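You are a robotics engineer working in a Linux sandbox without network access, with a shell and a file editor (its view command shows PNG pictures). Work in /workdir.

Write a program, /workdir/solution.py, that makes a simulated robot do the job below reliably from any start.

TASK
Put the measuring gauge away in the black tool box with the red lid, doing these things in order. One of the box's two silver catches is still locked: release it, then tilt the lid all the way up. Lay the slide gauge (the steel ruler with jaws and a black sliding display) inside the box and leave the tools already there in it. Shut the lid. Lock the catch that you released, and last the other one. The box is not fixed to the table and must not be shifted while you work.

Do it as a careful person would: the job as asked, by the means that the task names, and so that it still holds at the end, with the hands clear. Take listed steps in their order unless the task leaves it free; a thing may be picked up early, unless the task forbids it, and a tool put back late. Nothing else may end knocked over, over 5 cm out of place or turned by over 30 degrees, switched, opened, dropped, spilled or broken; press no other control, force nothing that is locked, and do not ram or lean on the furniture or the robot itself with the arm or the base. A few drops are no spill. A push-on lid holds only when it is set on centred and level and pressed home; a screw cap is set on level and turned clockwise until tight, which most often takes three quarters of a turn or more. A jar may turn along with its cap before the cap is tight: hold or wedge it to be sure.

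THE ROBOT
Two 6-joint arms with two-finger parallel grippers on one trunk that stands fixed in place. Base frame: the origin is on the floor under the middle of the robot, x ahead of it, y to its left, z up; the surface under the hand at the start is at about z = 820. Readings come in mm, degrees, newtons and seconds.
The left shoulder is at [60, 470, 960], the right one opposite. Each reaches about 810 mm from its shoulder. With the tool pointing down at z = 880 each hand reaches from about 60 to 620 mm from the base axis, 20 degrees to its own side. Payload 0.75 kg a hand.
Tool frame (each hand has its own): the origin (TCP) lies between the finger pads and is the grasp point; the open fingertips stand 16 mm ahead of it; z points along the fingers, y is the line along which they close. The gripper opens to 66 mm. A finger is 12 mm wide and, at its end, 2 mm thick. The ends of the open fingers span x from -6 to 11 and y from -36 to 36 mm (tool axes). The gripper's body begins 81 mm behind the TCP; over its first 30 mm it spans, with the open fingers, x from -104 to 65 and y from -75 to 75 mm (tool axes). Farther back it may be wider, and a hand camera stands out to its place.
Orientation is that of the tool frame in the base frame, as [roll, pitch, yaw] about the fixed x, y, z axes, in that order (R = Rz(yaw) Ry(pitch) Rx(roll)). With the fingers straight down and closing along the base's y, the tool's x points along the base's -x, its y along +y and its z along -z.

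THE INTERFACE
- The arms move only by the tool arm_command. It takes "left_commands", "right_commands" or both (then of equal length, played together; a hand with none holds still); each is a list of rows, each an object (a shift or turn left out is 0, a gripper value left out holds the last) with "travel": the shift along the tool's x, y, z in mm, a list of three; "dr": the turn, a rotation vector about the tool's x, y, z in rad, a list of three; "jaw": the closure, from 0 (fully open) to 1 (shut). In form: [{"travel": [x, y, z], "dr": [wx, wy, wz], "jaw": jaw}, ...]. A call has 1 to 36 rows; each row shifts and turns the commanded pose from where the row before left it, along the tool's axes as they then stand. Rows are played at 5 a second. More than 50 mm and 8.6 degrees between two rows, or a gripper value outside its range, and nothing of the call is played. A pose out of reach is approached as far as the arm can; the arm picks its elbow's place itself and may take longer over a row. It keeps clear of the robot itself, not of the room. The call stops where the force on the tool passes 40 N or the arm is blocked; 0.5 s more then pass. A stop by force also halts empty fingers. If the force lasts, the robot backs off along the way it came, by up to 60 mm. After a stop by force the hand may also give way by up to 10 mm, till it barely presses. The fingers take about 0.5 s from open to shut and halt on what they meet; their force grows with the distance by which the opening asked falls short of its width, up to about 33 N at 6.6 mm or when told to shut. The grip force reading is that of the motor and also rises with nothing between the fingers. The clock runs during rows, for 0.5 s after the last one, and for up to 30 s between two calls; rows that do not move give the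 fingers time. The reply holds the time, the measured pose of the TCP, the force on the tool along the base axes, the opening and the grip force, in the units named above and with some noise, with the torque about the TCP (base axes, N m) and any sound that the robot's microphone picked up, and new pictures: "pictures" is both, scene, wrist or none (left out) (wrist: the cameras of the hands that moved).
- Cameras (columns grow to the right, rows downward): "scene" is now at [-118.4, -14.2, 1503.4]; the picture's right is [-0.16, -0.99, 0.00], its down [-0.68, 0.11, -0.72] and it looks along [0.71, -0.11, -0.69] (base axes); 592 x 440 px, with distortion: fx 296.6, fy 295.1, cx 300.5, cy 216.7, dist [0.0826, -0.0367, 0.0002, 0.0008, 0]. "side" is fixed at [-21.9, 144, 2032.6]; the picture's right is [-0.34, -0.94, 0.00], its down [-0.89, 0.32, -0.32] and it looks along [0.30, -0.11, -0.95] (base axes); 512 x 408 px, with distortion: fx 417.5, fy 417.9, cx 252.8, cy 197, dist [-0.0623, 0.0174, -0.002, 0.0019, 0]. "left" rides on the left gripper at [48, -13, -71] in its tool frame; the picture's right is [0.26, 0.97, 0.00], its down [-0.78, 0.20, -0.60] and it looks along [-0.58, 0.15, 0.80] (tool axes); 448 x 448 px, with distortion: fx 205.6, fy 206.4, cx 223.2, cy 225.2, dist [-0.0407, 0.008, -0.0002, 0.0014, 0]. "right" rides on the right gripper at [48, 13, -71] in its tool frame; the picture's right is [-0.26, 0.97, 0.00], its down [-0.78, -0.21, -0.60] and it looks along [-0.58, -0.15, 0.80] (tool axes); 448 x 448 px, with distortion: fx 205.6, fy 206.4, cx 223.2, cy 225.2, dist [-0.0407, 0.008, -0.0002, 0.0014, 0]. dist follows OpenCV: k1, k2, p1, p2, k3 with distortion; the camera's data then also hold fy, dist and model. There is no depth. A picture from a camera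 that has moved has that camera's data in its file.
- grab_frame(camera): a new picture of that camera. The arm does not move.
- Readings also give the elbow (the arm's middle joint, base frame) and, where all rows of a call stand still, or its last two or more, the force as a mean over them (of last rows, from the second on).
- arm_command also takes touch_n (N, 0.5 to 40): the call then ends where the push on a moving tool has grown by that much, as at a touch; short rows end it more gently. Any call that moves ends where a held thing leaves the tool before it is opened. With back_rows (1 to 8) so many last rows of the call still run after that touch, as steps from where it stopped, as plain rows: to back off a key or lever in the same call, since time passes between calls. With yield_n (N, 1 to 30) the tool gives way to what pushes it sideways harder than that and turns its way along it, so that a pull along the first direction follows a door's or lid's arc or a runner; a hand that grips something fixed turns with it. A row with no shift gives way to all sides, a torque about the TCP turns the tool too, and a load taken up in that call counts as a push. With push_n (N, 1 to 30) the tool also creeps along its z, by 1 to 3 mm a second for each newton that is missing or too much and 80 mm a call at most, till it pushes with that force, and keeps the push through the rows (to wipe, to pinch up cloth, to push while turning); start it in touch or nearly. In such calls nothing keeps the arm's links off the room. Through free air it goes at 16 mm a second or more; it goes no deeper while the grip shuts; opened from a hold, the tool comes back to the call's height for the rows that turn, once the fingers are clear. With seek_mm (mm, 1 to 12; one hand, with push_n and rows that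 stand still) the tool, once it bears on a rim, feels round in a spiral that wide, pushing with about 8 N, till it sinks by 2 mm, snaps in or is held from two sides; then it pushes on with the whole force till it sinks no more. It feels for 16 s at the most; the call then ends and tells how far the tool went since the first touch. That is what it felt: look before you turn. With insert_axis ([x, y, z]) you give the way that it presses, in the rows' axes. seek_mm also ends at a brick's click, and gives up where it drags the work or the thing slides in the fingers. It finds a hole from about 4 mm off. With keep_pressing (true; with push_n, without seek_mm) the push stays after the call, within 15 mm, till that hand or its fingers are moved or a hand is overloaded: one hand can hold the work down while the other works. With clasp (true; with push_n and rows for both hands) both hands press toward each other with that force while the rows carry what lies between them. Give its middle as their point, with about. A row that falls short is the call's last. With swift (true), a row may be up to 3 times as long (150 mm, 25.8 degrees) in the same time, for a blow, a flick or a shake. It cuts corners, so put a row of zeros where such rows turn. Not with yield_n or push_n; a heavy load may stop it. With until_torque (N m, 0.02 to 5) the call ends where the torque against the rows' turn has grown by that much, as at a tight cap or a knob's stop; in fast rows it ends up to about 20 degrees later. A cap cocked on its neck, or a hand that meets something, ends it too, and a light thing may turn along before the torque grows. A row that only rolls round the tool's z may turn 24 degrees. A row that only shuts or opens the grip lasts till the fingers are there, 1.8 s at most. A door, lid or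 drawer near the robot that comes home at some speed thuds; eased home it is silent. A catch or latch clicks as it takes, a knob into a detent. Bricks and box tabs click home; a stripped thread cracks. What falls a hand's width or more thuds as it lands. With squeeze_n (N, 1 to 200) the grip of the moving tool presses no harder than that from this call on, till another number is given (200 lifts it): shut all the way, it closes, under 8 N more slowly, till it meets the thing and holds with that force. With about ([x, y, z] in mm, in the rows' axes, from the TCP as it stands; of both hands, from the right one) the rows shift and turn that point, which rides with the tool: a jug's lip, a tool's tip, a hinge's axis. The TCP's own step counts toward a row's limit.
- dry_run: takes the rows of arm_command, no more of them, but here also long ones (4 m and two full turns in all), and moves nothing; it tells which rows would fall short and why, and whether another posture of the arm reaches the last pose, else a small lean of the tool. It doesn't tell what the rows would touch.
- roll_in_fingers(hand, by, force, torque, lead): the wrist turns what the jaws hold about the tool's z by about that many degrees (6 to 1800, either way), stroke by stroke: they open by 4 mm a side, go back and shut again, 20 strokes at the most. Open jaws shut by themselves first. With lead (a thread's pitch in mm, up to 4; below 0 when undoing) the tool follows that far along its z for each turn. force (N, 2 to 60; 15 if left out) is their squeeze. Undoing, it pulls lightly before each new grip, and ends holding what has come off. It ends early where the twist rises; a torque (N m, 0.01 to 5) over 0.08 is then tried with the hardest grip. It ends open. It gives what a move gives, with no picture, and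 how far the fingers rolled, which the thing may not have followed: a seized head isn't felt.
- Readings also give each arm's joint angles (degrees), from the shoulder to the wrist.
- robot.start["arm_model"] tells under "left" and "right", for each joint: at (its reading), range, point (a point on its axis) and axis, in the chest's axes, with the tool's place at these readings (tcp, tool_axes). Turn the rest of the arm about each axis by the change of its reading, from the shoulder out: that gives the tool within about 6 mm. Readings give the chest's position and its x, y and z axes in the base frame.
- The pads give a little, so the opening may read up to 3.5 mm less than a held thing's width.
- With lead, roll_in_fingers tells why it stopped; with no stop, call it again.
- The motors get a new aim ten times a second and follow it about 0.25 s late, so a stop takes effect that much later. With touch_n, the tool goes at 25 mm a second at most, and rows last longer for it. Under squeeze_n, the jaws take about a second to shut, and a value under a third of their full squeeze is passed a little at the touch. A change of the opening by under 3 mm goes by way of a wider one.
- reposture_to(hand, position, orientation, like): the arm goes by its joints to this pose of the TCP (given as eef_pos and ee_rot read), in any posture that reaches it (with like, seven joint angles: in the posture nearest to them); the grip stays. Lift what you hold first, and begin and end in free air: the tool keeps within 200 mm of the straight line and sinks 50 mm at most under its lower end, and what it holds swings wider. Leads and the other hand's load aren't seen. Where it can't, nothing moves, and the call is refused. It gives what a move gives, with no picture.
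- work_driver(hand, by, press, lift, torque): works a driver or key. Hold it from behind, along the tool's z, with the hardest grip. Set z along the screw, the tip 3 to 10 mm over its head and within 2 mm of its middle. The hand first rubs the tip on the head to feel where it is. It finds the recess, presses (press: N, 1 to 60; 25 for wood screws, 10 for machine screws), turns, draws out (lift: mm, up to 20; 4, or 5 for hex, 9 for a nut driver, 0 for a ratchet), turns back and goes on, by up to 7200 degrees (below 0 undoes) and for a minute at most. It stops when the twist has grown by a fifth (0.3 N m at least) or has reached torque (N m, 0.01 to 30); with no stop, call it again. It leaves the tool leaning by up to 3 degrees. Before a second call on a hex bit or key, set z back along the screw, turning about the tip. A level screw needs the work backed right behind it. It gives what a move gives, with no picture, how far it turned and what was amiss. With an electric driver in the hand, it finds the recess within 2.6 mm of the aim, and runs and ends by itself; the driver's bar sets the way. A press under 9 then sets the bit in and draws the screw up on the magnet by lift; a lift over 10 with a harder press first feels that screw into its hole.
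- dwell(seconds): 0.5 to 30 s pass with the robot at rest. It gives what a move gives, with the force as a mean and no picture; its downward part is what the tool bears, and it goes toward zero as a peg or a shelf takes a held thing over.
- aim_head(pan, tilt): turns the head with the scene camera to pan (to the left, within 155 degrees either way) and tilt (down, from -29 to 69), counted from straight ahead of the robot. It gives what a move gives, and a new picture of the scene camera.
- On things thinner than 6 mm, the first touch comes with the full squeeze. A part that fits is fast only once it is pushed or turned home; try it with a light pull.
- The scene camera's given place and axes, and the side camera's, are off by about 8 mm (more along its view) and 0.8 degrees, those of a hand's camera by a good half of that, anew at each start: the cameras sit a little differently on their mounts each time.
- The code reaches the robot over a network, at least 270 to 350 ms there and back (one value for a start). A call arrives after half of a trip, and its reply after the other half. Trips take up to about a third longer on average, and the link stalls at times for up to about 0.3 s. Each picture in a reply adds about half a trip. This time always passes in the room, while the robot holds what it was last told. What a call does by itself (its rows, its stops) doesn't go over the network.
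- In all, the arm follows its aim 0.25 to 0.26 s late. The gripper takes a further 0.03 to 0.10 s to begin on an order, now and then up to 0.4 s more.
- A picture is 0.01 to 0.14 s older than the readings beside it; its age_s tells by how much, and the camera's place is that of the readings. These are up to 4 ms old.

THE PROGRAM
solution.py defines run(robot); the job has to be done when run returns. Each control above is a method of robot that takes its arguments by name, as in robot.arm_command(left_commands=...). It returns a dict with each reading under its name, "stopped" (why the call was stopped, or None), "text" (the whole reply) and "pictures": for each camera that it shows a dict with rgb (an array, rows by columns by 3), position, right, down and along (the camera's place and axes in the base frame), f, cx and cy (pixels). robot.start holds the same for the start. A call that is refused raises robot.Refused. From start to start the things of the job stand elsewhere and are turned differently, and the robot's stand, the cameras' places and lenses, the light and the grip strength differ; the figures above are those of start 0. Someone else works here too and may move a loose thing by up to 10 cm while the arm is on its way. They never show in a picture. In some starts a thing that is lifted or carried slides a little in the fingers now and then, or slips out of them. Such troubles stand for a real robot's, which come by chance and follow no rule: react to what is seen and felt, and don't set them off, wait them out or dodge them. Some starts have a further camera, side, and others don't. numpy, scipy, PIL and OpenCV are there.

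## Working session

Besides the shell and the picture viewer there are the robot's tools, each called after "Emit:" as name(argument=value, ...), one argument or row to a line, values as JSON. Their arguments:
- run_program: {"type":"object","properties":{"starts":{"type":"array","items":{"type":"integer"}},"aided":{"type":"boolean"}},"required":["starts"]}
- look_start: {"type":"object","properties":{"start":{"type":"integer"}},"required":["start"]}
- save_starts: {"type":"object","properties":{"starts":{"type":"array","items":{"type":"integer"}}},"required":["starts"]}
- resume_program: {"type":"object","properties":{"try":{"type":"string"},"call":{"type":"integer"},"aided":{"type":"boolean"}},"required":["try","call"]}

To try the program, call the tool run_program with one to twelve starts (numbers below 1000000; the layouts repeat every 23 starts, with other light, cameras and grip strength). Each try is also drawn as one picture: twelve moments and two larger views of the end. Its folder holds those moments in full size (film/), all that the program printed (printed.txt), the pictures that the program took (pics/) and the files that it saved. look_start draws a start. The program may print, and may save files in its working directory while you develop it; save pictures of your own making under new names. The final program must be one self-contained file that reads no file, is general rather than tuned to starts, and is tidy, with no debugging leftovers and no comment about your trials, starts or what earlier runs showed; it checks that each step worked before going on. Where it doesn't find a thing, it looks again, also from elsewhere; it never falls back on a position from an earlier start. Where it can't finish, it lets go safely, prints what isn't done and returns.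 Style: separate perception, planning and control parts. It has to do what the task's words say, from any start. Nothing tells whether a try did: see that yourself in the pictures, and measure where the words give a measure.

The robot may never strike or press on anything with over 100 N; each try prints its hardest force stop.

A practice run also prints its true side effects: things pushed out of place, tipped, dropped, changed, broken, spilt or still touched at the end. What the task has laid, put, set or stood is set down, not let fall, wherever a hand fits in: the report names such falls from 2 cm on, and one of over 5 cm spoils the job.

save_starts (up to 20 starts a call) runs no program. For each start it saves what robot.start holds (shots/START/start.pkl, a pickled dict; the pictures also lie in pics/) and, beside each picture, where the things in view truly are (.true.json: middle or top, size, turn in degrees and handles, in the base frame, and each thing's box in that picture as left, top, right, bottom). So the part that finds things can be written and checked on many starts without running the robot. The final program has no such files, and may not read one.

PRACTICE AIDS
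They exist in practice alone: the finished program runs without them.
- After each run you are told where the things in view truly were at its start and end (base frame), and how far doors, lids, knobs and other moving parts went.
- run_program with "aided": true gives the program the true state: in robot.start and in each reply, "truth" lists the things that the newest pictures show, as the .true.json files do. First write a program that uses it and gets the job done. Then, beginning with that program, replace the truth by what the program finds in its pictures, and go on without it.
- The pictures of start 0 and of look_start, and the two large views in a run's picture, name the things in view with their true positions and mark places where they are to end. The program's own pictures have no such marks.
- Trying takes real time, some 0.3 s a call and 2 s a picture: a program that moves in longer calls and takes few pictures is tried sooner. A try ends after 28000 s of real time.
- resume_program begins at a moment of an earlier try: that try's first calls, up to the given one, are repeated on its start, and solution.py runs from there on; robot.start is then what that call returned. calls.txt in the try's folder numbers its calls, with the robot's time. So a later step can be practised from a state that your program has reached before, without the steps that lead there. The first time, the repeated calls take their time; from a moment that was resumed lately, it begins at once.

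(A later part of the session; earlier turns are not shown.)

View /workdir/my/a.png

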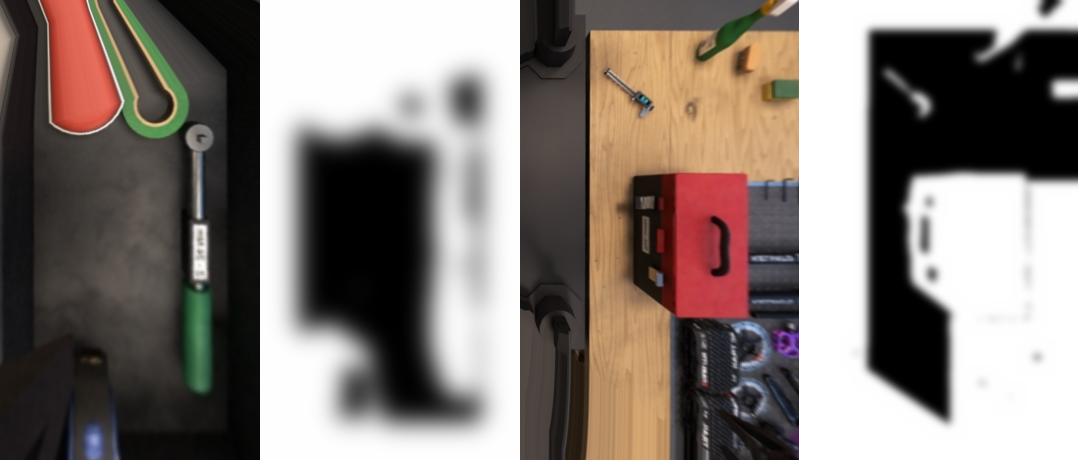

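```bash
cd /workdir && ls && ls runs && wc -l src/* && cat mk.sh && cat src/p0_head.py
```

```text
__pycache__
mk.sh
my
old
pics
runs
shots
solution.py
src
start0
003_start0
004_start1
004_start3
004_start4
005_start0
006_start0
007_start0
008_start2
009_start2
010_start2
   27 src/e1.py
   18 src/e2.py
   22 src/e3.py
   17 src/e4.py
   40 src/e5.py
    4 src/e6.py
    4 src/e7.py
   64 src/explib.py
  257 src/p0_head.py
  353 src/p1_perception.py
  119 src/p2_things.py
  291 src/p3_planning.py
  209 src/p4_control.py
  220 src/p5_job.py
   59 src/x_log.py
   68 src/x_rig.py
 1772 total
#!/bin/sh
cd /workdir; cat src/p0_head.py src/p1_perception.py src/p2_things.py src/p3_planning.py src/p4_control.py src/p5_job.py "$@" > solution.py; python3 -m py_compile solution.py
"""Puts the slide gauge away in the tool box: catch, lid, gauge, lid, both catches.

Lengths are in mm and angles in degrees, except in rotation vectors and joint vectors (radians).
Poses are 4 x 4 matrices.  The box frame has its origin on the table under the middle of the box,
x from the catches to the hinge, y to the left and z up.
"""
import functools
import itertools
from collections import namedtuple

import cv2
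import numpy as np
from scipy.spatial.distance import cdist


class Trouble(Exception):
    """A step of the job cannot be finished."""


# ======================================================================================
# Geometry
# ======================================================================================

X, Y, Z = np.eye(3)


def unit(v):
    v = np.asarray(v, float)
    return v / (np.linalg.norm(v, axis=-1, keepdims=True) + 1e-12)


def pose(place=(0, 0, 0), axes=np.eye(3)):
    result = np.zeros(np.shape(place)[:-1] + (4, 4))
    result[..., :3, :3], result[..., :3, 3], result[..., 3, 3] = axes, place, 1
    return result


def turned(axis, degrees, about=np.zeros(3)):
    """The motion that turns about a line; a stack of them for an array of angles."""
    x, y, z = axis
    across = np.array([[0, -z, y], [z, 0, -x], [-y, x, 0]])
    angle = np.radians(degrees)[..., None, None]
    axes = np.eye(3) + np.sin(angle) * across + (1 - np.cos(angle)) * (across @ across)
    return pose(about - axes @ about, axes)


def inverse(frame):
    axes = np.swapaxes(frame[..., :3, :3], -1, -2)
    return pose(-(axes @ frame[..., :3, 3:])[..., 0], axes)


def carry(frame, points):
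    """Takes points out of a frame, or a point or list of points out of each of a stack of frames."""
    points = np.asarray(points, float)
    place = frame[..., None, :3, 3] if points.ndim > 1 else frame[..., :3, 3]
    return points @ np.swapaxes(frame[..., :3, :3], -1, -2) + place


def swing(axis, start, end):
    """The turn about an axis, in radians, that takes one direction toward another."""
    return np.arctan2(np.cross(start, end) @ axis, np.sum(start * end, -1) - (start @ axis) * (end @ axis))


def nudge(step):
    """The pose for a shift and a rotation vector, given as six numbers."""
    return pose(step[:3], cv2.Rodrigues(np.asarray(step[3:], float))[0])


def step_between(a, b):
    """The six numbers for which b = a @ nudge(them)."""
    relative = inverse(a) @ b
    axes = relative[:3, :3]
    sine = (axes - axes.T)[[2, 0, 1], [1, 2, 0]] / 2
    return np.r_[relative[:3, 3], sine if np.trace(axes) > 2.9999 else cv2.Rodrigues(axes)[0].ravel()]


def squared_up(axes):
    left, _, right = np.linalg.svd(axes)
    return left @ right


def heading(yaw, dip=0.0):
    """The direction that is turned by yaw from x and dips below the level."""
    yaw, dip = np.radians([yaw, dip])
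    return np.array([np.cos(yaw) * np.cos(dip), np.sin(yaw) * np.cos(dip), -np.sin(dip)])


def yaw_of(direction):
    return float(np.degrees(np.arctan2(direction[1], direction[0])))


def tool_axes(pointing, closing):
    """Axes of a tool whose fingers point one way and close, as nearly as they can, along another."""
    z = unit(pointing)
    x = unit(np.cross(closing, z))
    return np.column_stack([x, np.cross(z, x), z])


# ======================================================================================
# Shapes of the things
# ======================================================================================

SIDES = {"left": 1, "right": -1}
TABLE_Z = 820.0

OUTSIDE, BLACK, RED, LABEL, UNSURE = range(5)
Block = namedtuple("Block", "frame low high paint")

BOX_HALF = np.array([100.0, 200.0])
BOX_CORNER_RADIUS = 9.0
FLOOR_Z = 4.0
RIM_Z = 121.0
LID_TOP_Z = 165.7
HINGE = np.array([102.0, 0.0, 120.0])
LID_OPEN = 105.0
TAB_FRONT_X = -117.7
TAB_UNDER_Z = 123.4
CATCH_Y = 110.0
CATCH_OPEN = 70.0
# Plate, thumb lip and hook of a catch, in its own frame.
CATCH_PARTS = [((-14, -18, -3), (-10, 18, 44)), ((-27, -18, 40), (-10, 18, 44)), ((-10, -18, 33), (-1, 18, 39))]

# The gauge's frame lies under the middle of its beam, with x toward the tail and the jaws toward -y.
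GAUGE_HEIGHT = 12.0
SLIDER_WIDTH = 30.0
DIGITS = np.array([-67.0, 0.0, GAUGE_HEIGHT])
GRASP_X = -53.0
# Stretches of its outline, counterclockwise (from, to, number of samples): beam, slider, jaws.
GAUGE_OUTLINE = [((-22, -8, 4), (97, -8, 4), 15), ((110, -6, 4), (110, 6, 4), 3), ((97, 8, 4), (-22, 8, 4), 15),
                 ((-33, 15, 6), (-91, 15, 6), 9), ((-76, -15, 6), (-44, -15, 6), 5),
                 ((-110, 6, 4), (-110, -6, 4), 3), ((-106, -18, 4), (-101, -42, 4), 4), ((-88, -42, 4), (-83, -24, 4), 3)]

# The spray bottle: the height of its green part's middle, and its body and head (half width, from, to).
BOTTLE_GREEN_Z = 97.0
BOTTLE_PARTS = [(34, 0, 160), (55, 160, 228)]

FINGERTIP = np.array([2.8, 0.0, 16.0])
FULL_OPENING = 66.0
# A shut finger on the +y side of the tool: its hull, and its outline as the hand's camera sees it
# (from, to, number of samples).
FINGER_HULL = np.array([[8, 0, 17], [-2, 0, 15], [8, 2, 17], [20, 25, -37], [27, 7, -48], [27, 27, -48],
                        [-29, 7, -58], [-29, 27, -58], [-21, 25, -37], [15, 7, -62], [15, 27, -60],
                        [-20, 7, -80], [-20, 27, -80]], float)
FINGER_OUTLINE = [((5.2, 0.2, 16.9), (0.6, 0.3, 15.9), 3),
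                  ((-2.7, 0.5, 11.2), (-27.1, 7.2, -56.3), 14),
                  ((9.2, 3.3, 13.6), (17.3, 20.5, -26.4), 10)]


def lid_frame(angle):
    """Takes points of the shut lid to where they are at this opening angle."""
    return turned(Y, angle, HINGE)


def catch_frame(side, angle):
    """The frame of a catch: its origin is the pivot, and its z points up when it is locked."""
    return pose([-102.0, SIDES[side] * CATCH_Y, 95.0]) @ turned(Y, -angle)


def box_blocks(lid, catches):
    """The tool box as blocks, body and lid first.  A catch's angle may be None, for unknown."""
    body, top = pose(), lid_frame(lid)
    blocks = [(body, [*-BOX_HALF, 0], [*BOX_HALF, RIM_Z], BLACK),
              (top, [*-BOX_HALF, RIM_Z], [*BOX_HALF, LID_TOP_Z], RED),
              (top, [TAB_FRONT_X, -35, TAB_UNDER_Z], [-99, 35, 129], RED),
              (body, [-100.3, -60.4, 45], [-99.9, 60.4, 74.5], LABEL),
              (top, [-9, -70, LID_TOP_Z], [9, 70, 202], UNSURE)]
    for side, angle in catches.items():
        y = SIDES[side] * CATCH_Y
        blocks.append((top, [-110.8, y - 18, 121.3], [-99, y + 18, 127], RED))
        if angle is None:
            blocks.append((body, [-156, y - 20, 82], [-100, y + 20, 141], UNSURE))
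        else:
            blocks.append((catch_frame(side, angle), [-15, -20, -5], [1, 20, 45], UNSURE))
            blocks.append((catch_frame(side, angle), [-28, -20, 38], [-10, 20, 45], UNSURE))
    return [Block(frame, np.array(low, float), np.array(high, float), paint) for frame, low, high, paint in blocks]


def both_fingers(points, opening):
    """Points of the shut +y finger, as they lie on each of the two fingers at this opening."""
    return [(points + Y * opening / 2) * [1, sign, 1] for sign in (1, -1)]


def balls_along(start, end, radius):
    """Balls (x, y, z, radius) that overlap to form a rod."""
    count = int(np.linalg.norm(np.subtract(end, start)) / max(radius, 10)) + 2
    return np.c_[np.linspace(start, end, count), np.full(count, radius)]


def hand_balls(side):
    """A hand without its fingers, in the tool's frame: rail, motor, wrist and both cameras."""
    camera_y = -13 * SIDES[side]
    rods = [((x, -64, z), (x, 64, z), 12) for x in (-12, 10) for z in (-91, -102)]
    rods += [((-20, y, -105), (-88, y, z), 17) for y in (-8, 8) for z in (-93, -118)]
    rods += [((0, 0, -120), (0, 0, -200), 36), ((48, camera_y, -80), (48, camera_y, -110), 17)]
    return np.vstack([balls_along(*rod) for rod in rods])


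def finger_balls(opening):
    ribs = np.vstack([balls_along(FINGERTIP - 3 * Z + Y, end, 4) for end in ((-25, 23, -50), (23, 23, -45))]
                     + [balls_along((x, 23, -45), (x, 23, -80), 4) for x in (-25, 0, 23)])
    return np.vstack([np.c_[centres, ribs[:, 3]] for centres in both_fingers(ribs[:, :3], opening)])


def gauge_balls():
    return np.vstack([balls_along((-102, 0, 6), (102, 0, 6), 9), balls_along((-98, 0, 6), (-98, -38, 6), 9)])


class Kinematics:
    """An arm's six joints, after the robot's own model of them.  Works on stacks of poses too."""

    ELBOW, WRIST = 2, 4

    def __init__(self, start, side):
        model = start["arm_model"][side]
        chest = pose(start["chest position"], np.transpose(start["chest axes"]))
        used = [i for i, axis in enumerate(model["axis"]) if np.any(axis)]
        self.rest = np.radians(model["at"])[used]
        self.low, self.high = np.radians(model["range"])[used].T
        self.points = carry(chest, model["point"])[used]
        self.axes = unit(model["axis"] @ chest[:3, :3].T)[used]
        self.home = chest @ pose(model["tcp"], squared_up(np.transpose(model["tool_axes"])))
        self.shoulder, self.elbow, self.wrist = self.points[[1, self.ELBOW, self.WRIST]]

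    def motion(self, turns, first=0):
        """The motion that a run of joints gives, each turned so far from its rest."""
        result = np.eye(4)
        for axis, point, turn in zip(self.axes[first:], self.points[first:], turns):
            result = result @ turned(axis, np.degrees(turn), point)
        return result

    def tool(self, joints):
        return self.motion(np.moveaxis(joints - self.rest, -1, 0)) @ self.home

    def bones(self, joints):
        """Where the elbow and the wrist are."""
        return carry(self.motion(np.moveaxis(joints - self.rest, -1, 0)[:3]), [self.elbow, self.wrist])

    def solve(self, goal):
        """The joints for a pose of the tool, with the elbow up and the wrist bent forward; NaN out of reach."""
        waist, lift, bend, roll, pitch, spin = self.axes
        upper, fore = self.elbow - self.shoulder, self.wrist - self.elbow
        whole = goal @ inverse(self.home)
        reach = carry(whole, self.wrist) - self.shoulder
        cosine = (np.sum(reach ** 2, -1) - upper @ upper - fore @ fore) / np.sqrt(4 * (upper @ upper) * (fore @ fore))
        first = swing(waist, upper + fore, reach)
        third = np.arccos(np.where(np.abs(cosine) < 1, cosine, np.nan)) - swing(bend, upper, fore)
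        second = swing(lift, carry(self.motion([third], 2), self.wrist) - self.shoulder,
                       carry(inverse(self.motion([first])) @ whole, self.wrist) - self.shoulder)
        left_over = inverse(self.motion([first, second, third])) @ whole
        pointing = left_over[..., :3, :3] @ spin
        fifth = np.arccos(np.clip(pointing @ roll, -1, 1)) - swing(pitch, roll, spin)
        fourth = swing(roll, self.motion([fifth], 4)[..., :3, :3] @ spin, pointing)
        sixth = swing(spin, pitch, (inverse(self.motion([fourth, fifth], 3)) @ left_over)[..., :3, :3] @ pitch)
        joints = self.rest + np.stack([first, second, third, fourth, fifth, sixth], -1)
        return (joints + np.pi) % (2 * np.pi) - np.pi
```

```bash
cd /workdir && cat src/p1_perception.py
```

```text
# ======================================================================================
# Perception: pictures, and the fit of known shapes to them
# ======================================================================================

class Picture:
    """A camera's picture with its lens.  Points are given in the camera's frame."""

    def __init__(self, data):
        self.rgb = np.ascontiguousarray(data["rgb"]).astype(np.float32)
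        self.size = np.array(self.rgb.shape[1::-1])
        self.stated_pose = pose(data["position"],
                                squared_up(np.column_stack([data["right"], data["down"], data["along"]])))
        self.focal = np.array([data["f"], data.get("fy", data["f"])], float)
        self.centre = np.array([data["cx"], data["cy"]], float)
        self.distortion = np.array(data.get("dist", np.zeros(5)), float)
        self.colour = cv2.GaussianBlur(self.rgb, (0, 0), 0.7)
        red, green, blue = cv2.split(self.colour)
        self.redness = (red - np.maximum(green, blue)) / (red + green + 25)
        self.lightness = np.log((red + green + blue) / 3 + 15)
        self.hidden = np.zeros(self.rgb.shape[:2], np.uint8)

    def project(self, points):
        depth = np.maximum(points[..., 2], 1e-3)
        x, y = points[..., 0] / depth, points[..., 1] / depth
        shrink = np.minimum(1.0, 2.5 / (np.hypot(x, y) + 1e-9))
        x, y = x * shrink, y * shrink
        k1, k2, p1, p2, k3 = self.distortion
        r2 = np.minimum(x * x + y * y, 2.5)
        radial = 1 + r2 * (k1 + r2 * (k2 + r2 * k3))
        bent = [x * radial + 2 * p1 * x * y + p2 * (r2 + 2 * x * x),
                y * radial + p1 * (r2 + 2 * y * y) + 2 * p2 * x * y]
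        return np.stack(bent, -1) * self.focal + self.centre

    def across(self, points, sideways):
        """The pixels of points, and the unit directions in which a step sideways takes them."""
        pixels = self.project(points)
        return pixels, unit(self.project(points + 0.1 * unit(sideways)) - pixels)

    def shows(self, pixels):
        inside = np.all((pixels > 3) & (pixels < self.size - 4), axis=-1)
        column, row = np.moveaxis(np.clip(pixels, 0, self.size - 1).astype(int), -1, 0)
        return inside & (self.hidden[row, column] == 0)

    def hide(self, points, margin):
        """Marks what lies behind the hull of these points as hidden."""
        ends = points[np.transpose(np.triu_indices(len(points), 1))]
        dense = np.linspace(ends[:, 0], ends[:, 1], 5).reshape(-1, 3)
        dense = dense[dense[:, 2] > 5]
        if len(dense):
            hull = cv2.convexHull(self.project(dense).astype(np.int32))
            cv2.fillConvexPoly(self.hidden, hull, 1)
            cv2.polylines(self.hidden, [hull], True, 1, 2 * margin)

    def hide_balls(self, centres, radii):
        ahead = centres[:, 2] > radii
        for pixel, radius in zip(self.project(centres[ahead]), self.focal[0] * radii[ahead] / centres[ahead, 2]):
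            cv2.circle(self.hidden, (int(pixel[0]), int(pixel[1])), int(radius) + 1, 1, -1)


def sample(image, pixels):
    """The image's values at a two-dimensional array of pixels."""
    return cv2.remap(image, pixels.astype(np.float32), None, cv2.INTER_LINEAR, borderMode=cv2.BORDER_REPLICATE)


def edge_normals(picture, points, along, outward):
    """The pixels of edge points, and the edges' normals in the picture on the outward side."""
    pixels, tangents = picture.across(points, along)
    normals = tangents[:, ::-1] * [1, -1]
    return pixels, normals * np.sign(np.sum(normals * picture.across(points, outward)[1], 1))[:, None]


def search_across(pixels, normals, reach, strength, least):
    """Looks across each edge for the greatest strength; gives the pixels, and where there is one."""
    offsets = np.linspace(-reach, reach, 41)
    tried = pixels[:, None] + offsets[:, None] * normals[:, None]
    score = strength(tried, normals[:, None]) * (1 - 0.3 * (offsets / max(reach, 6)) ** 2)
    best = score.argmax(1)
    return tried[np.arange(len(best)), best], (score.max(1) > least) & (best > 0) & (best < len(offsets) - 1)


def fit_edges(misses, values, prior, scale, worth):
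    """Robust least squares under a prior (an information matrix); gives values and information."""
    information = prior
    for _ in range(3):
        miss = misses(values)
        slopes = np.column_stack([(misses(values + 1e-4 * e) - miss) / 1e-4 for e in np.eye(len(values))])
        weights = worth / max(1.0, scale) ** 2 / (1 + (miss / scale) ** 2)
        information = prior + slopes.T @ (slopes * weights[:, None])
        values = values - np.linalg.solve(information, slopes.T @ (weights * miss) + prior @ values)
    return values, information


def fit_mount(picture, stated, opening):
    """Where a hand's camera truly sits on its tool, from the outline of the open fingers.

    Gives the camera's pose in the tool's frame, and the share of the outline that fits.
    """
    lines = [np.linspace(a, b, count) for a, b, count in FINGER_OUTLINE]
    along = np.vstack([np.gradient(line, axis=0) for line in lines])
    points, ahead, core = (carry(inverse(stated), np.vstack(both_fingers(p, opening)))
                           for p in (np.vstack(lines), np.vstack(lines) + along, 0 * along + [0, 10, -25]))

    def step_up(pixels, normals, gap=1.0):
        return sample(picture.lightness, pixels + gap * normals) - sample(picture.lightness, pixels - gap * normals)

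    def sharp_step(pixels, normals):
        return (sample(picture.colour, pixels + normals) - sample(picture.colour, pixels - normals)).mean(-1)

    def seen(values):
        return picture.project(carry(inverse(nudge(values)), points))

    normals = edge_normals(picture, points, ahead - points, points - core)[1]
    shifts = np.array(list(itertools.product(np.arange(-18, 18.1, 1.5), repeat=3)))
    contrast = step_up(picture.project(points - shifts[:, None]), normals, 2.5)
    values = np.r_[shifts[np.clip(contrast, 0, 0.4).mean(1).argmax()], 0, 0, 0]
    prior = np.diag(np.repeat([4.5, 0.006], 3) ** -2)
    for reach in (8, 4, 2.5):
        found, good = search_across(seen(values), normals, reach, sharp_step, 4)

        def misses(trial):
            return np.sum((seen(trial) - found) * normals, 1)[good]

        values = fit_edges(misses, values, prior, reach / 5, 2.0)[0]
    return stated @ nudge(values), np.sum(np.abs(misses(values)) < 1) / len(points)


def cast_rays(blocks, eye, rays):
    """For each ray, how many of its lengths it goes, and the paint and face that it meets."""
    depth, paint, face = np.full(len(rays), np.inf), np.full(len(rays), OUTSIDE), np.zeros(len(rays), int)
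    for block in blocks:
        start, way = carry(inverse(block.frame), eye), rays @ block.frame[:3, :3] + 1e-9
        a, b = (block.low - start) / way, (block.high - start) / way
        entries = np.minimum(a, b)
        entry = entries.max(1)
        hit = (entry > 0) & (entry < np.maximum(a, b).min(1)) & (entry < depth)
        depth[hit], paint[hit], face[hit] = entry[hit], block.paint, entries.argmax(1)[hit]
    return depth, paint, face


def block_edges(block, eye, rounded):
    """Points along a block's edges, with their directions.  Upright edges may be rounded."""
    points, along = [], []
    for axis, ends in itertools.product(range(3), itertools.product((False, True), repeat=2)):
        length = block.high[axis] - block.low[axis]
        corner = np.where(np.insert(ends, axis, False), block.high, block.low)
        if length < 3 or (block.paint == LABEL and corner[0] == block.high[0]):
            continue
        if rounded and axis == 2:
            outward = np.sign(corner) * [1, 1, 0]
            middle = corner - BOX_CORNER_RADIUS * outward
            rim = unit(np.cross(Z, middle - carry(inverse(block.frame), eye)))
            corner = middle + BOX_CORNER_RADIUS * rim * np.sign(rim @ outward)
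            if np.any(rim * np.sign(rim @ outward) * outward < 0):
                continue
        margin = 14 if rounded and axis < 2 else 2.5
        spots = np.linspace(margin, length - margin, max(2, int(length / (6 if rounded else 4))))
        points.append(corner + spots[:, None] * np.eye(3)[axis])
        along.append(np.tile(block.frame[:3, axis], (len(spots), 1)))
    return carry(block.frame, np.vstack(points)), np.vstack(along)


Outline = namedtuple("Outline", "points on_lid pixels normals behind ahead")


def box_outline(picture, camera, lid, catches):
    """The box's edges that a camera (its pose in the box frame) sees, and the paint on either side."""
    blocks, eye = box_blocks(lid, catches), camera[:3, 3]
    parts = []
    for index, block in enumerate(blocks):
        if block.paint == UNSURE:
            continue
        points, along = block_edges(block, eye, rounded=index < 2)
        probes = points.copy()
        if index < 2:
            upright = np.abs(along @ block.frame[:3, 2]) > 0.9
            local = carry(inverse(block.frame), points[upright])
            probes[upright] = carry(block.frame, np.c_[np.sign(local[:, :2]) * BOX_HALF, local[:, 2]])
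        parts.append((points, probes, along, np.full(len(points), block.paint == RED)))
    points, probes, along, on_lid = map(np.concatenate, zip(*parts))
    rays = probes - eye
    distance = np.linalg.norm(rays, axis=1)
    aside = unit(np.cross(rays, along)) * (2 * distance / picture.focal[0])[:, None]
    (depth, _, _), (_, behind, face_a), (_, ahead, face_b) = (cast_rays(blocks, eye, rays + k * aside)
                                                              for k in (0, -1, 1))
    pixels, normals = edge_normals(picture, carry(inverse(camera), points),
                                   along @ camera[:3, :3], aside @ camera[:3, :3])
    sees_top = carry(inverse(lid_frame(lid)), eye)[2] > LID_TOP_Z
    crease = (behind == RED) & (face_a != face_b) & sees_top
    for k in (-3, 3):
        crease &= cast_rays(blocks, eye, rays + k * aside)[1] == RED
    keep = ((depth > 1 - 1.5 / distance) & (behind != UNSURE) & (ahead != UNSURE) & ((behind != ahead) | crease)
            & picture.shows(pixels) & (rays @ camera[:3, 2] > 0.5 * distance))
    return Outline(*(item[keep] for item in (points, on_lid, pixels, normals, behind, ahead)))


def outline_strength(picture, outline):
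    """A measure of how much the picture looks, at given pixels, like each edge of the outline."""
    redder = ((outline.ahead == RED) * 1 - (outline.behind == RED))[:, None]
    lighter = ((outline.behind == BLACK) * 1 - (outline.ahead == BLACK))[:, None]

    def strength(pixels, normals):
        def change(image, gap):
            return sample(image, pixels + gap * normals) - sample(image, pixels - gap * normals)

        red_step, light_step = change(picture.redness, 2.5), change(picture.lightness, 2.5)
        is_red = sample(picture.redness, pixels) > 0.2
        likeness = np.select([redder != 0, lighter != 0],
                             [redder * red_step / 0.15, lighter * light_step / 0.4 * ~is_red],
                             np.abs(light_step) / 0.2 * is_red * (np.abs(red_step) < 0.25))
        return np.sqrt(np.linalg.norm(change(picture.colour, 0.75), axis=-1)) * np.clip(likeness, 0, 1)

    return strength


BoxFit = namedtuple("BoxFit", "step spread lid share count")
View = namedtuple("View", "picture camera fit")


def fit_box(picture, camera, spread, lid, lid_doubt, catches):
    """Fits the box's edges, from a guess of the camera's pose in the box frame and its covariance.

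    Gives the step to the camera's true pose with its covariance, the lid's angle, and the share
    and number of edge points that fit.
    """
    prior = np.zeros((7, 7))
    prior[:6, :6], prior[6, 6] = np.linalg.inv(spread), max(lid_doubt, 0.01) ** -2

    def refine(reaches):
        values, information, count, total = np.zeros(7), prior, 0, 1
        for reach in reaches:
            outline = box_outline(picture, camera @ nudge(values[:6]), max(lid + values[6], 0), catches)
            if len(outline.points) < 10:
                return BoxFit(np.zeros(6), spread, lid, 0.0, 0)
            found, good = search_across(outline.pixels, outline.normals, reach,
                                        outline_strength(picture, outline), 2.5)
            drawn_at = max(values[6], -lid)

            def misses(trial):
                points = np.where(outline.on_lid[:, None], carry(lid_frame(trial[6] - drawn_at), outline.points),
                                  outline.points)
                pixels = picture.project(carry(inverse(camera @ nudge(trial[:6])), points))
                return np.sum((pixels - found) * outline.normals, 1)[good]

            values, information = fit_edges(misses, values, prior, reach / 4, 0.25)
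            count, total = int(np.sum(np.abs(misses(values)) < 1)), len(good)
        return BoxFit(values[:6], np.linalg.inv(information)[:6, :6], lid + values[6], count / total, count)

    best = refine((10, 7, 5, 3, 2.5))
    if best.share < 0.85:
        best = max(best, refine((36, 28, 20, 14, 10, 7, 5, 5, 3, 2.5)), key=lambda fit: fit.count)
    return best


def from_above(picture, camera, height, middle, half_size, cell):
    """The points of a level grid (rows along y, columns along x) and their pixels in a picture."""
    xs, ys = (m + np.arange(-h, h, cell) for m, h in zip(middle, half_size))
    points = np.stack([*np.meshgrid(xs, ys), np.full((len(ys), len(xs)), height)], -1)
    return points, picture.project(carry(inverse(camera), points))


def find_shut_box(picture, camera, table_z):
    """The box's rough pose, from the largest red patch at the height of its lid; or None."""
    cell = 4.0
    points, pixels = from_above(picture, camera, table_z + LID_TOP_Z, (500, 0), (500, 800), cell)
    red = ((sample(picture.redness, pixels) > 0.25) & picture.shows(pixels)).astype(np.uint8)
    red = cv2.morphologyEx(red, cv2.MORPH_OPEN, np.ones((5, 5), np.uint8))
    count, labels, stats, _ = cv2.connectedComponentsWithStats(red)
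    if count < 2:
        return None
    patch = points[labels == 1 + stats[1:, cv2.CC_STAT_AREA].argmax()]
    corners = cv2.boxPoints(cv2.minAreaRect(patch[:, :2].astype(np.float32)))
    short, long = sorted([corners[1] - corners[0], corners[2] - corners[1]], key=np.linalg.norm)
    if not (160 < np.linalg.norm(short) < 300 and 340 < np.linalg.norm(long) < 480):
        return None
    middle = corners.mean(0)
    backward = unit(short) * np.sign(short @ (middle - camera[:2, 3]))
    middle = middle + backward * (np.linalg.norm(short) / 2 - BOX_HALF[0])
    return pose([*middle, table_z]) @ turned(Z, yaw_of(backward))


class Calibration:
    """A Kalman filter over the box's pose and the errors of the head's camera and of the arms.

    An arm's error is an offset in each joint, and a slack that holds only near its last picture.
    """

    BOX, HEAD = slice(0, 6), slice(6, 12)
    OFFSETS = {"left": slice(12, 18), "right": slice(18, 24)}
    SLACK = {"left": slice(24, 30), "right": slice(30, 36)}
    BOX_DOUBT = np.array([30, 30, 3, 0.001, 0.001, 0.1])
    HEAD_DOUBT = np.array([7, 7, 11, 0.01, 0.01, 0.01])
    OFFSET_DOUBT = np.radians([0.8, 0.8, 0.8, 2.2, 2.2, 3.2])
    SLACK_DOUBT = np.array([1.5, 1.5, 1.5, 0.006, 0.006, 0.006])

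    def __init__(self, kinematics, box):
        self.kinematics, self.first_box = kinematics, box
        self.state = np.zeros(36)
        self.spread = np.diag(np.r_[self.BOX_DOUBT, self.HEAD_DOUBT, np.tile(self.OFFSET_DOUBT, 2),
                                    np.tile(self.SLACK_DOUBT, 2)] ** 2)

    def box(self, state=None):
        return self.first_box @ nudge((self.state if state is None else state)[self.BOX])

    def head_camera(self, stated, state=None):
        """The head camera's pose in the box frame."""
        state = self.state if state is None else state
        return inverse(self.box(state)) @ stated @ nudge(state[self.HEAD])

    def tool(self, side, joints, state=None):
        """A tool's true pose in the box frame, when its arm reads these joints."""
        state = self.state if state is None else state
        return (inverse(self.box(state)) @ self.kinematics[side].tool(joints + state[self.OFFSETS[side]])
                @ nudge(state[self.SLACK[side]]))

    def joints_for(self, side, goal):
        """The joints that an arm reads when its tool truly is at a pose of the box frame."""
        goal = self.box() @ np.asarray(goal) @ inverse(nudge(self.state[self.SLACK[side]]))
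        return self.kinematics[side].solve(goal) - self.state[self.OFFSETS[side]]

    def fade(self, part, doubt, kept):
        self.state[part] *= kept
        self.spread[part, :] *= kept
        self.spread[:, part] *= kept
        self.spread[part, part] += np.diag((1 - kept ** 2) * doubt ** 2)

    def arm_moved(self, side, distance):
        self.fade(self.SLACK[side], self.SLACK_DOUBT, np.exp(-distance / 400))

    def box_may_have_moved(self, distance):
        self.spread[self.BOX, self.BOX] += np.diag((distance * np.array([1, 1, 0, 0, 0, 0.005])) ** 2)

    def box_found_at(self, box):
        self.first_box = box
        self.fade(self.BOX, self.BOX_DOUBT, 0.0)

    def absorb(self, picture, camera_of, lid, lid_doubt, catches):
        """Learns from the box in a picture, if it fits.  camera_of(state) is in the box frame."""
        camera = camera_of(self.state)
        slopes = np.column_stack([step_between(camera, camera_of(self.state + 1e-4 * e)) / 1e-4
                                  for e in np.eye(len(self.state))])
        expected = slopes @ self.spread @ slopes.T + np.diag(np.repeat([0.3, 0.001], 3) ** 2)
        fit = fit_box(picture, camera, expected, lid, lid_doubt, catches)
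        if is_good(fit):
            gain = self.spread @ slopes.T @ np.linalg.inv(expected)
            self.state = self.state + gain @ fit.step
            self.spread = self.spread - gain @ (expected - fit.spread) @ gain.T
        return fit


def is_good(fit):
    return fit.share > 0.55 and fit.count > 40
```

```bash
cd /workdir && cat src/p2_things.py
```

```text
# ======================================================================================
# Perception: catches, gauge, and what stands in the way
# ======================================================================================

def measure_catch(picture, camera, side):
    """The angle at which a catch's edges fit the picture best, and how well they do (0 to 1)."""
    eye, angles, scores = camera[:3, 3], np.arange(0, CATCH_OPEN + 1, 2), []
    for angle in angles:
        blocks = [Block(catch_frame(side, angle), np.array(low, float), np.array(high, float), UNSURE)
                  for low, high in CATCH_PARTS]
        points, along = map(np.vstack, zip(*(block_edges(block, eye, rounded=False) for block in blocks)))
        pixels, tangents = picture.across(carry(inverse(camera), points), along @ camera[:3, :3])
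        seen = (cast_rays(blocks, eye, points - eye)[0] > 0.995) & picture.shows(pixels)
        normals = (tangents[:, ::-1] * [1, -1])[:, None]
        colours = np.log(sample(picture.colour, pixels[:, None] + np.arange(-2, 3)[:, None] * 0.8 * normals) + 20)
        contrast = np.linalg.norm(colours[:, 2:] - colours[:, :-2], axis=-1).max(1)
        scores.append(np.sum(np.tanh(contrast / 0.7) * seen) / (seen.sum() + 8))
    return angles[np.argmax(scores)], max(scores)


class TopView:
    """A view's picture laid onto a level plane of the box frame."""

    def __init__(self, view, height, middle=(0, 0), half_size=(520, 860), cell=3.0):
        self.points, pixels = from_above(view.picture, view.camera, height, middle, half_size, cell)
        self.seen = view.picture.shows(pixels) & ((self.points - view.camera[:3, 3]) @ view.camera[:3, 2] > 0)
        self.colour = sample(view.picture.colour, pixels)
        self.red, self.green, self.blue = cv2.split(self.colour)
        self.cell = cell

    def patches(self, mask, least_area):
        """The points of each connected patch that is seen of a mask, the largest first."""
        _, labels, stats, _ = cv2.connectedComponentsWithStats((mask & self.seen).astype(np.uint8))
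        areas = stats[1:, cv2.CC_STAT_AREA] * self.cell ** 2
        return [self.points[labels == index + 1] for index in np.argsort(-areas) if areas[index] >= least_area]

    def density(self, mask, blur):
        """A function that tells, for an array of points, how much of their surroundings the mask covers."""
        smooth = cv2.GaussianBlur(mask.astype(np.float32), (0, 0), blur / self.cell)
        return lambda points: sample(smooth, (points[..., :2] - self.points[0, 0, :2]) / self.cell)


def gauge_outline():
    """Points on the gauge's outline, and the outward direction at each."""
    points, outward = [], []
    for start, end, count in GAUGE_OUTLINE:
        points.append(np.linspace(start, end, count))
        outward.append(np.tile(unit(np.cross(np.subtract(end, start), Z)), (count, 1)))
    return np.vstack(points), np.vstack(outward)


def fit_gauge(view, digits):
    """The pose of a level gauge with its digits near a point that suits the picture best, and how well."""
    picture, (points, outward) = view.picture, gauge_outline()
    pixel_size = np.linalg.norm(digits - view.camera[:3, 3]) / picture.focal[0]
    best, score = pose(digits - DIGITS), 0.0
    for shift, yaws, gap in ((6, np.arange(0, 360, 2), 4), (3, np.arange(-3, 3.1), 3), (1.6, np.arange(-1, 1.1, 0.5), 2)):
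        shifts = [(x, y, 0) for x, y in itertools.product(np.linspace(-shift, shift, 5), repeat=2)]
        trials = (best @ turned(Z, yaws, DIGITS)[:, None] @ pose(shifts)).reshape(-1, 4, 4)
        gap = np.clip(1.5 * pixel_size, gap, 5)
        pixels = [picture.project(carry(inverse(view.camera) @ trials, points + k * gap * outward)) for k in (-1, 1, 3)]
        inside, outside, beyond = (np.log(sample(picture.colour, p) + 15) for p in pixels)
        contrast = np.linalg.norm(inside - outside, axis=-1) - 0.5 * np.linalg.norm(outside - beyond, axis=-1)
        seen = np.all([picture.shows(p) for p in pixels], 0)
        scores = np.sum(np.tanh(contrast / 0.4).clip(0) * seen, 1) / (seen.sum(1) + 0.25 * len(points))
        best, score = trials[scores.argmax()], scores.max()
    return best, score


def find_digits(view, height):
    """Where the picture shows the glowing cyan of the gauge's digits, on a level plane."""
    top = TopView(view, height)
    cyan = np.minimum(top.green, top.blue) - top.red - np.abs(top.green - top.blue) / 2
    glowing = cv2.dilate((cyan > 0.1 * (top.green + top.red) + 8).astype(np.uint8), np.ones((3, 3), np.uint8))
    return [(patch.min(0) + patch.max(0)) / 2 for patch in top.patches(glowing > 0, 120) if np.ptp(patch, axis=0).max() < 70]


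def is_in_box(point):
    return bool(np.all(np.abs(point[..., :2]) < BOX_HALF))


def find_gauge(view):
    """The pose of the gauge, lying on the table or on the box's floor; or None."""
    eye, fits = view.camera[:3, 3], []
    for digits in find_digits(view, GAUGE_HEIGHT)[:4]:
        if is_in_box(digits):
            digits = digits + (eye - digits) * FLOOR_Z / (eye - digits)[2]
        fits.append(fit_gauge(view, digits))
    gauge, score = max(fits, key=lambda fit: fit[1], default=(None, 0))
    return gauge if score > 0.3 else None


def find_bottle(view):
    """Blocks round the body and the head of the green spray bottle, if it is in view."""
    top = TopView(view, BOTTLE_GREEN_Z)
    green = top.green - np.maximum(top.red, top.blue) > 0.1 * (top.green + top.red) + 3
    beside_box = np.abs(top.points[..., 1]) > BOX_HALF[1] + 30
    return [Block(pose(patch.mean(0) * [1, 1, 0]), np.array([-half, -half, low]), np.array([half, half, high]), OUTSIDE)
            for patch in top.patches(green & beside_box, 4000)[:1] for half, low, high in BOTTLE_PARTS]


def map_box_floor(view):
    """How cluttered the box's floor is round a point: walls, edges and colours count, and what is not seen."""
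    top = TopView(view, FLOOR_Z, half_size=BOX_HALF + 30)
    shade = np.log(top.colour + 15)
    edges = cv2.morphologyEx(shade, cv2.MORPH_GRADIENT, np.ones((3, 3), np.uint8)).max(-1) > 0.25
    tint = shade - shade.mean(-1, keepdims=True)
    floor = np.all(np.abs(top.points[..., :2]) < BOX_HALF - 8, -1) & top.seen
    coloured = np.linalg.norm(tint - np.median(tint[floor], 0), axis=-1) > 0.2
    return top.density(edges | coloured | ~floor, 12)


def map_table(view):
    """How much of the table round a point is not bare wood."""
    top = TopView(view, 0)
    wood = (top.red > top.green) & (top.green > 0.55 * top.red) & (top.blue < 0.75 * top.red) & (top.red > 70)
    return top.density(~(wood & top.seen), 15)
```

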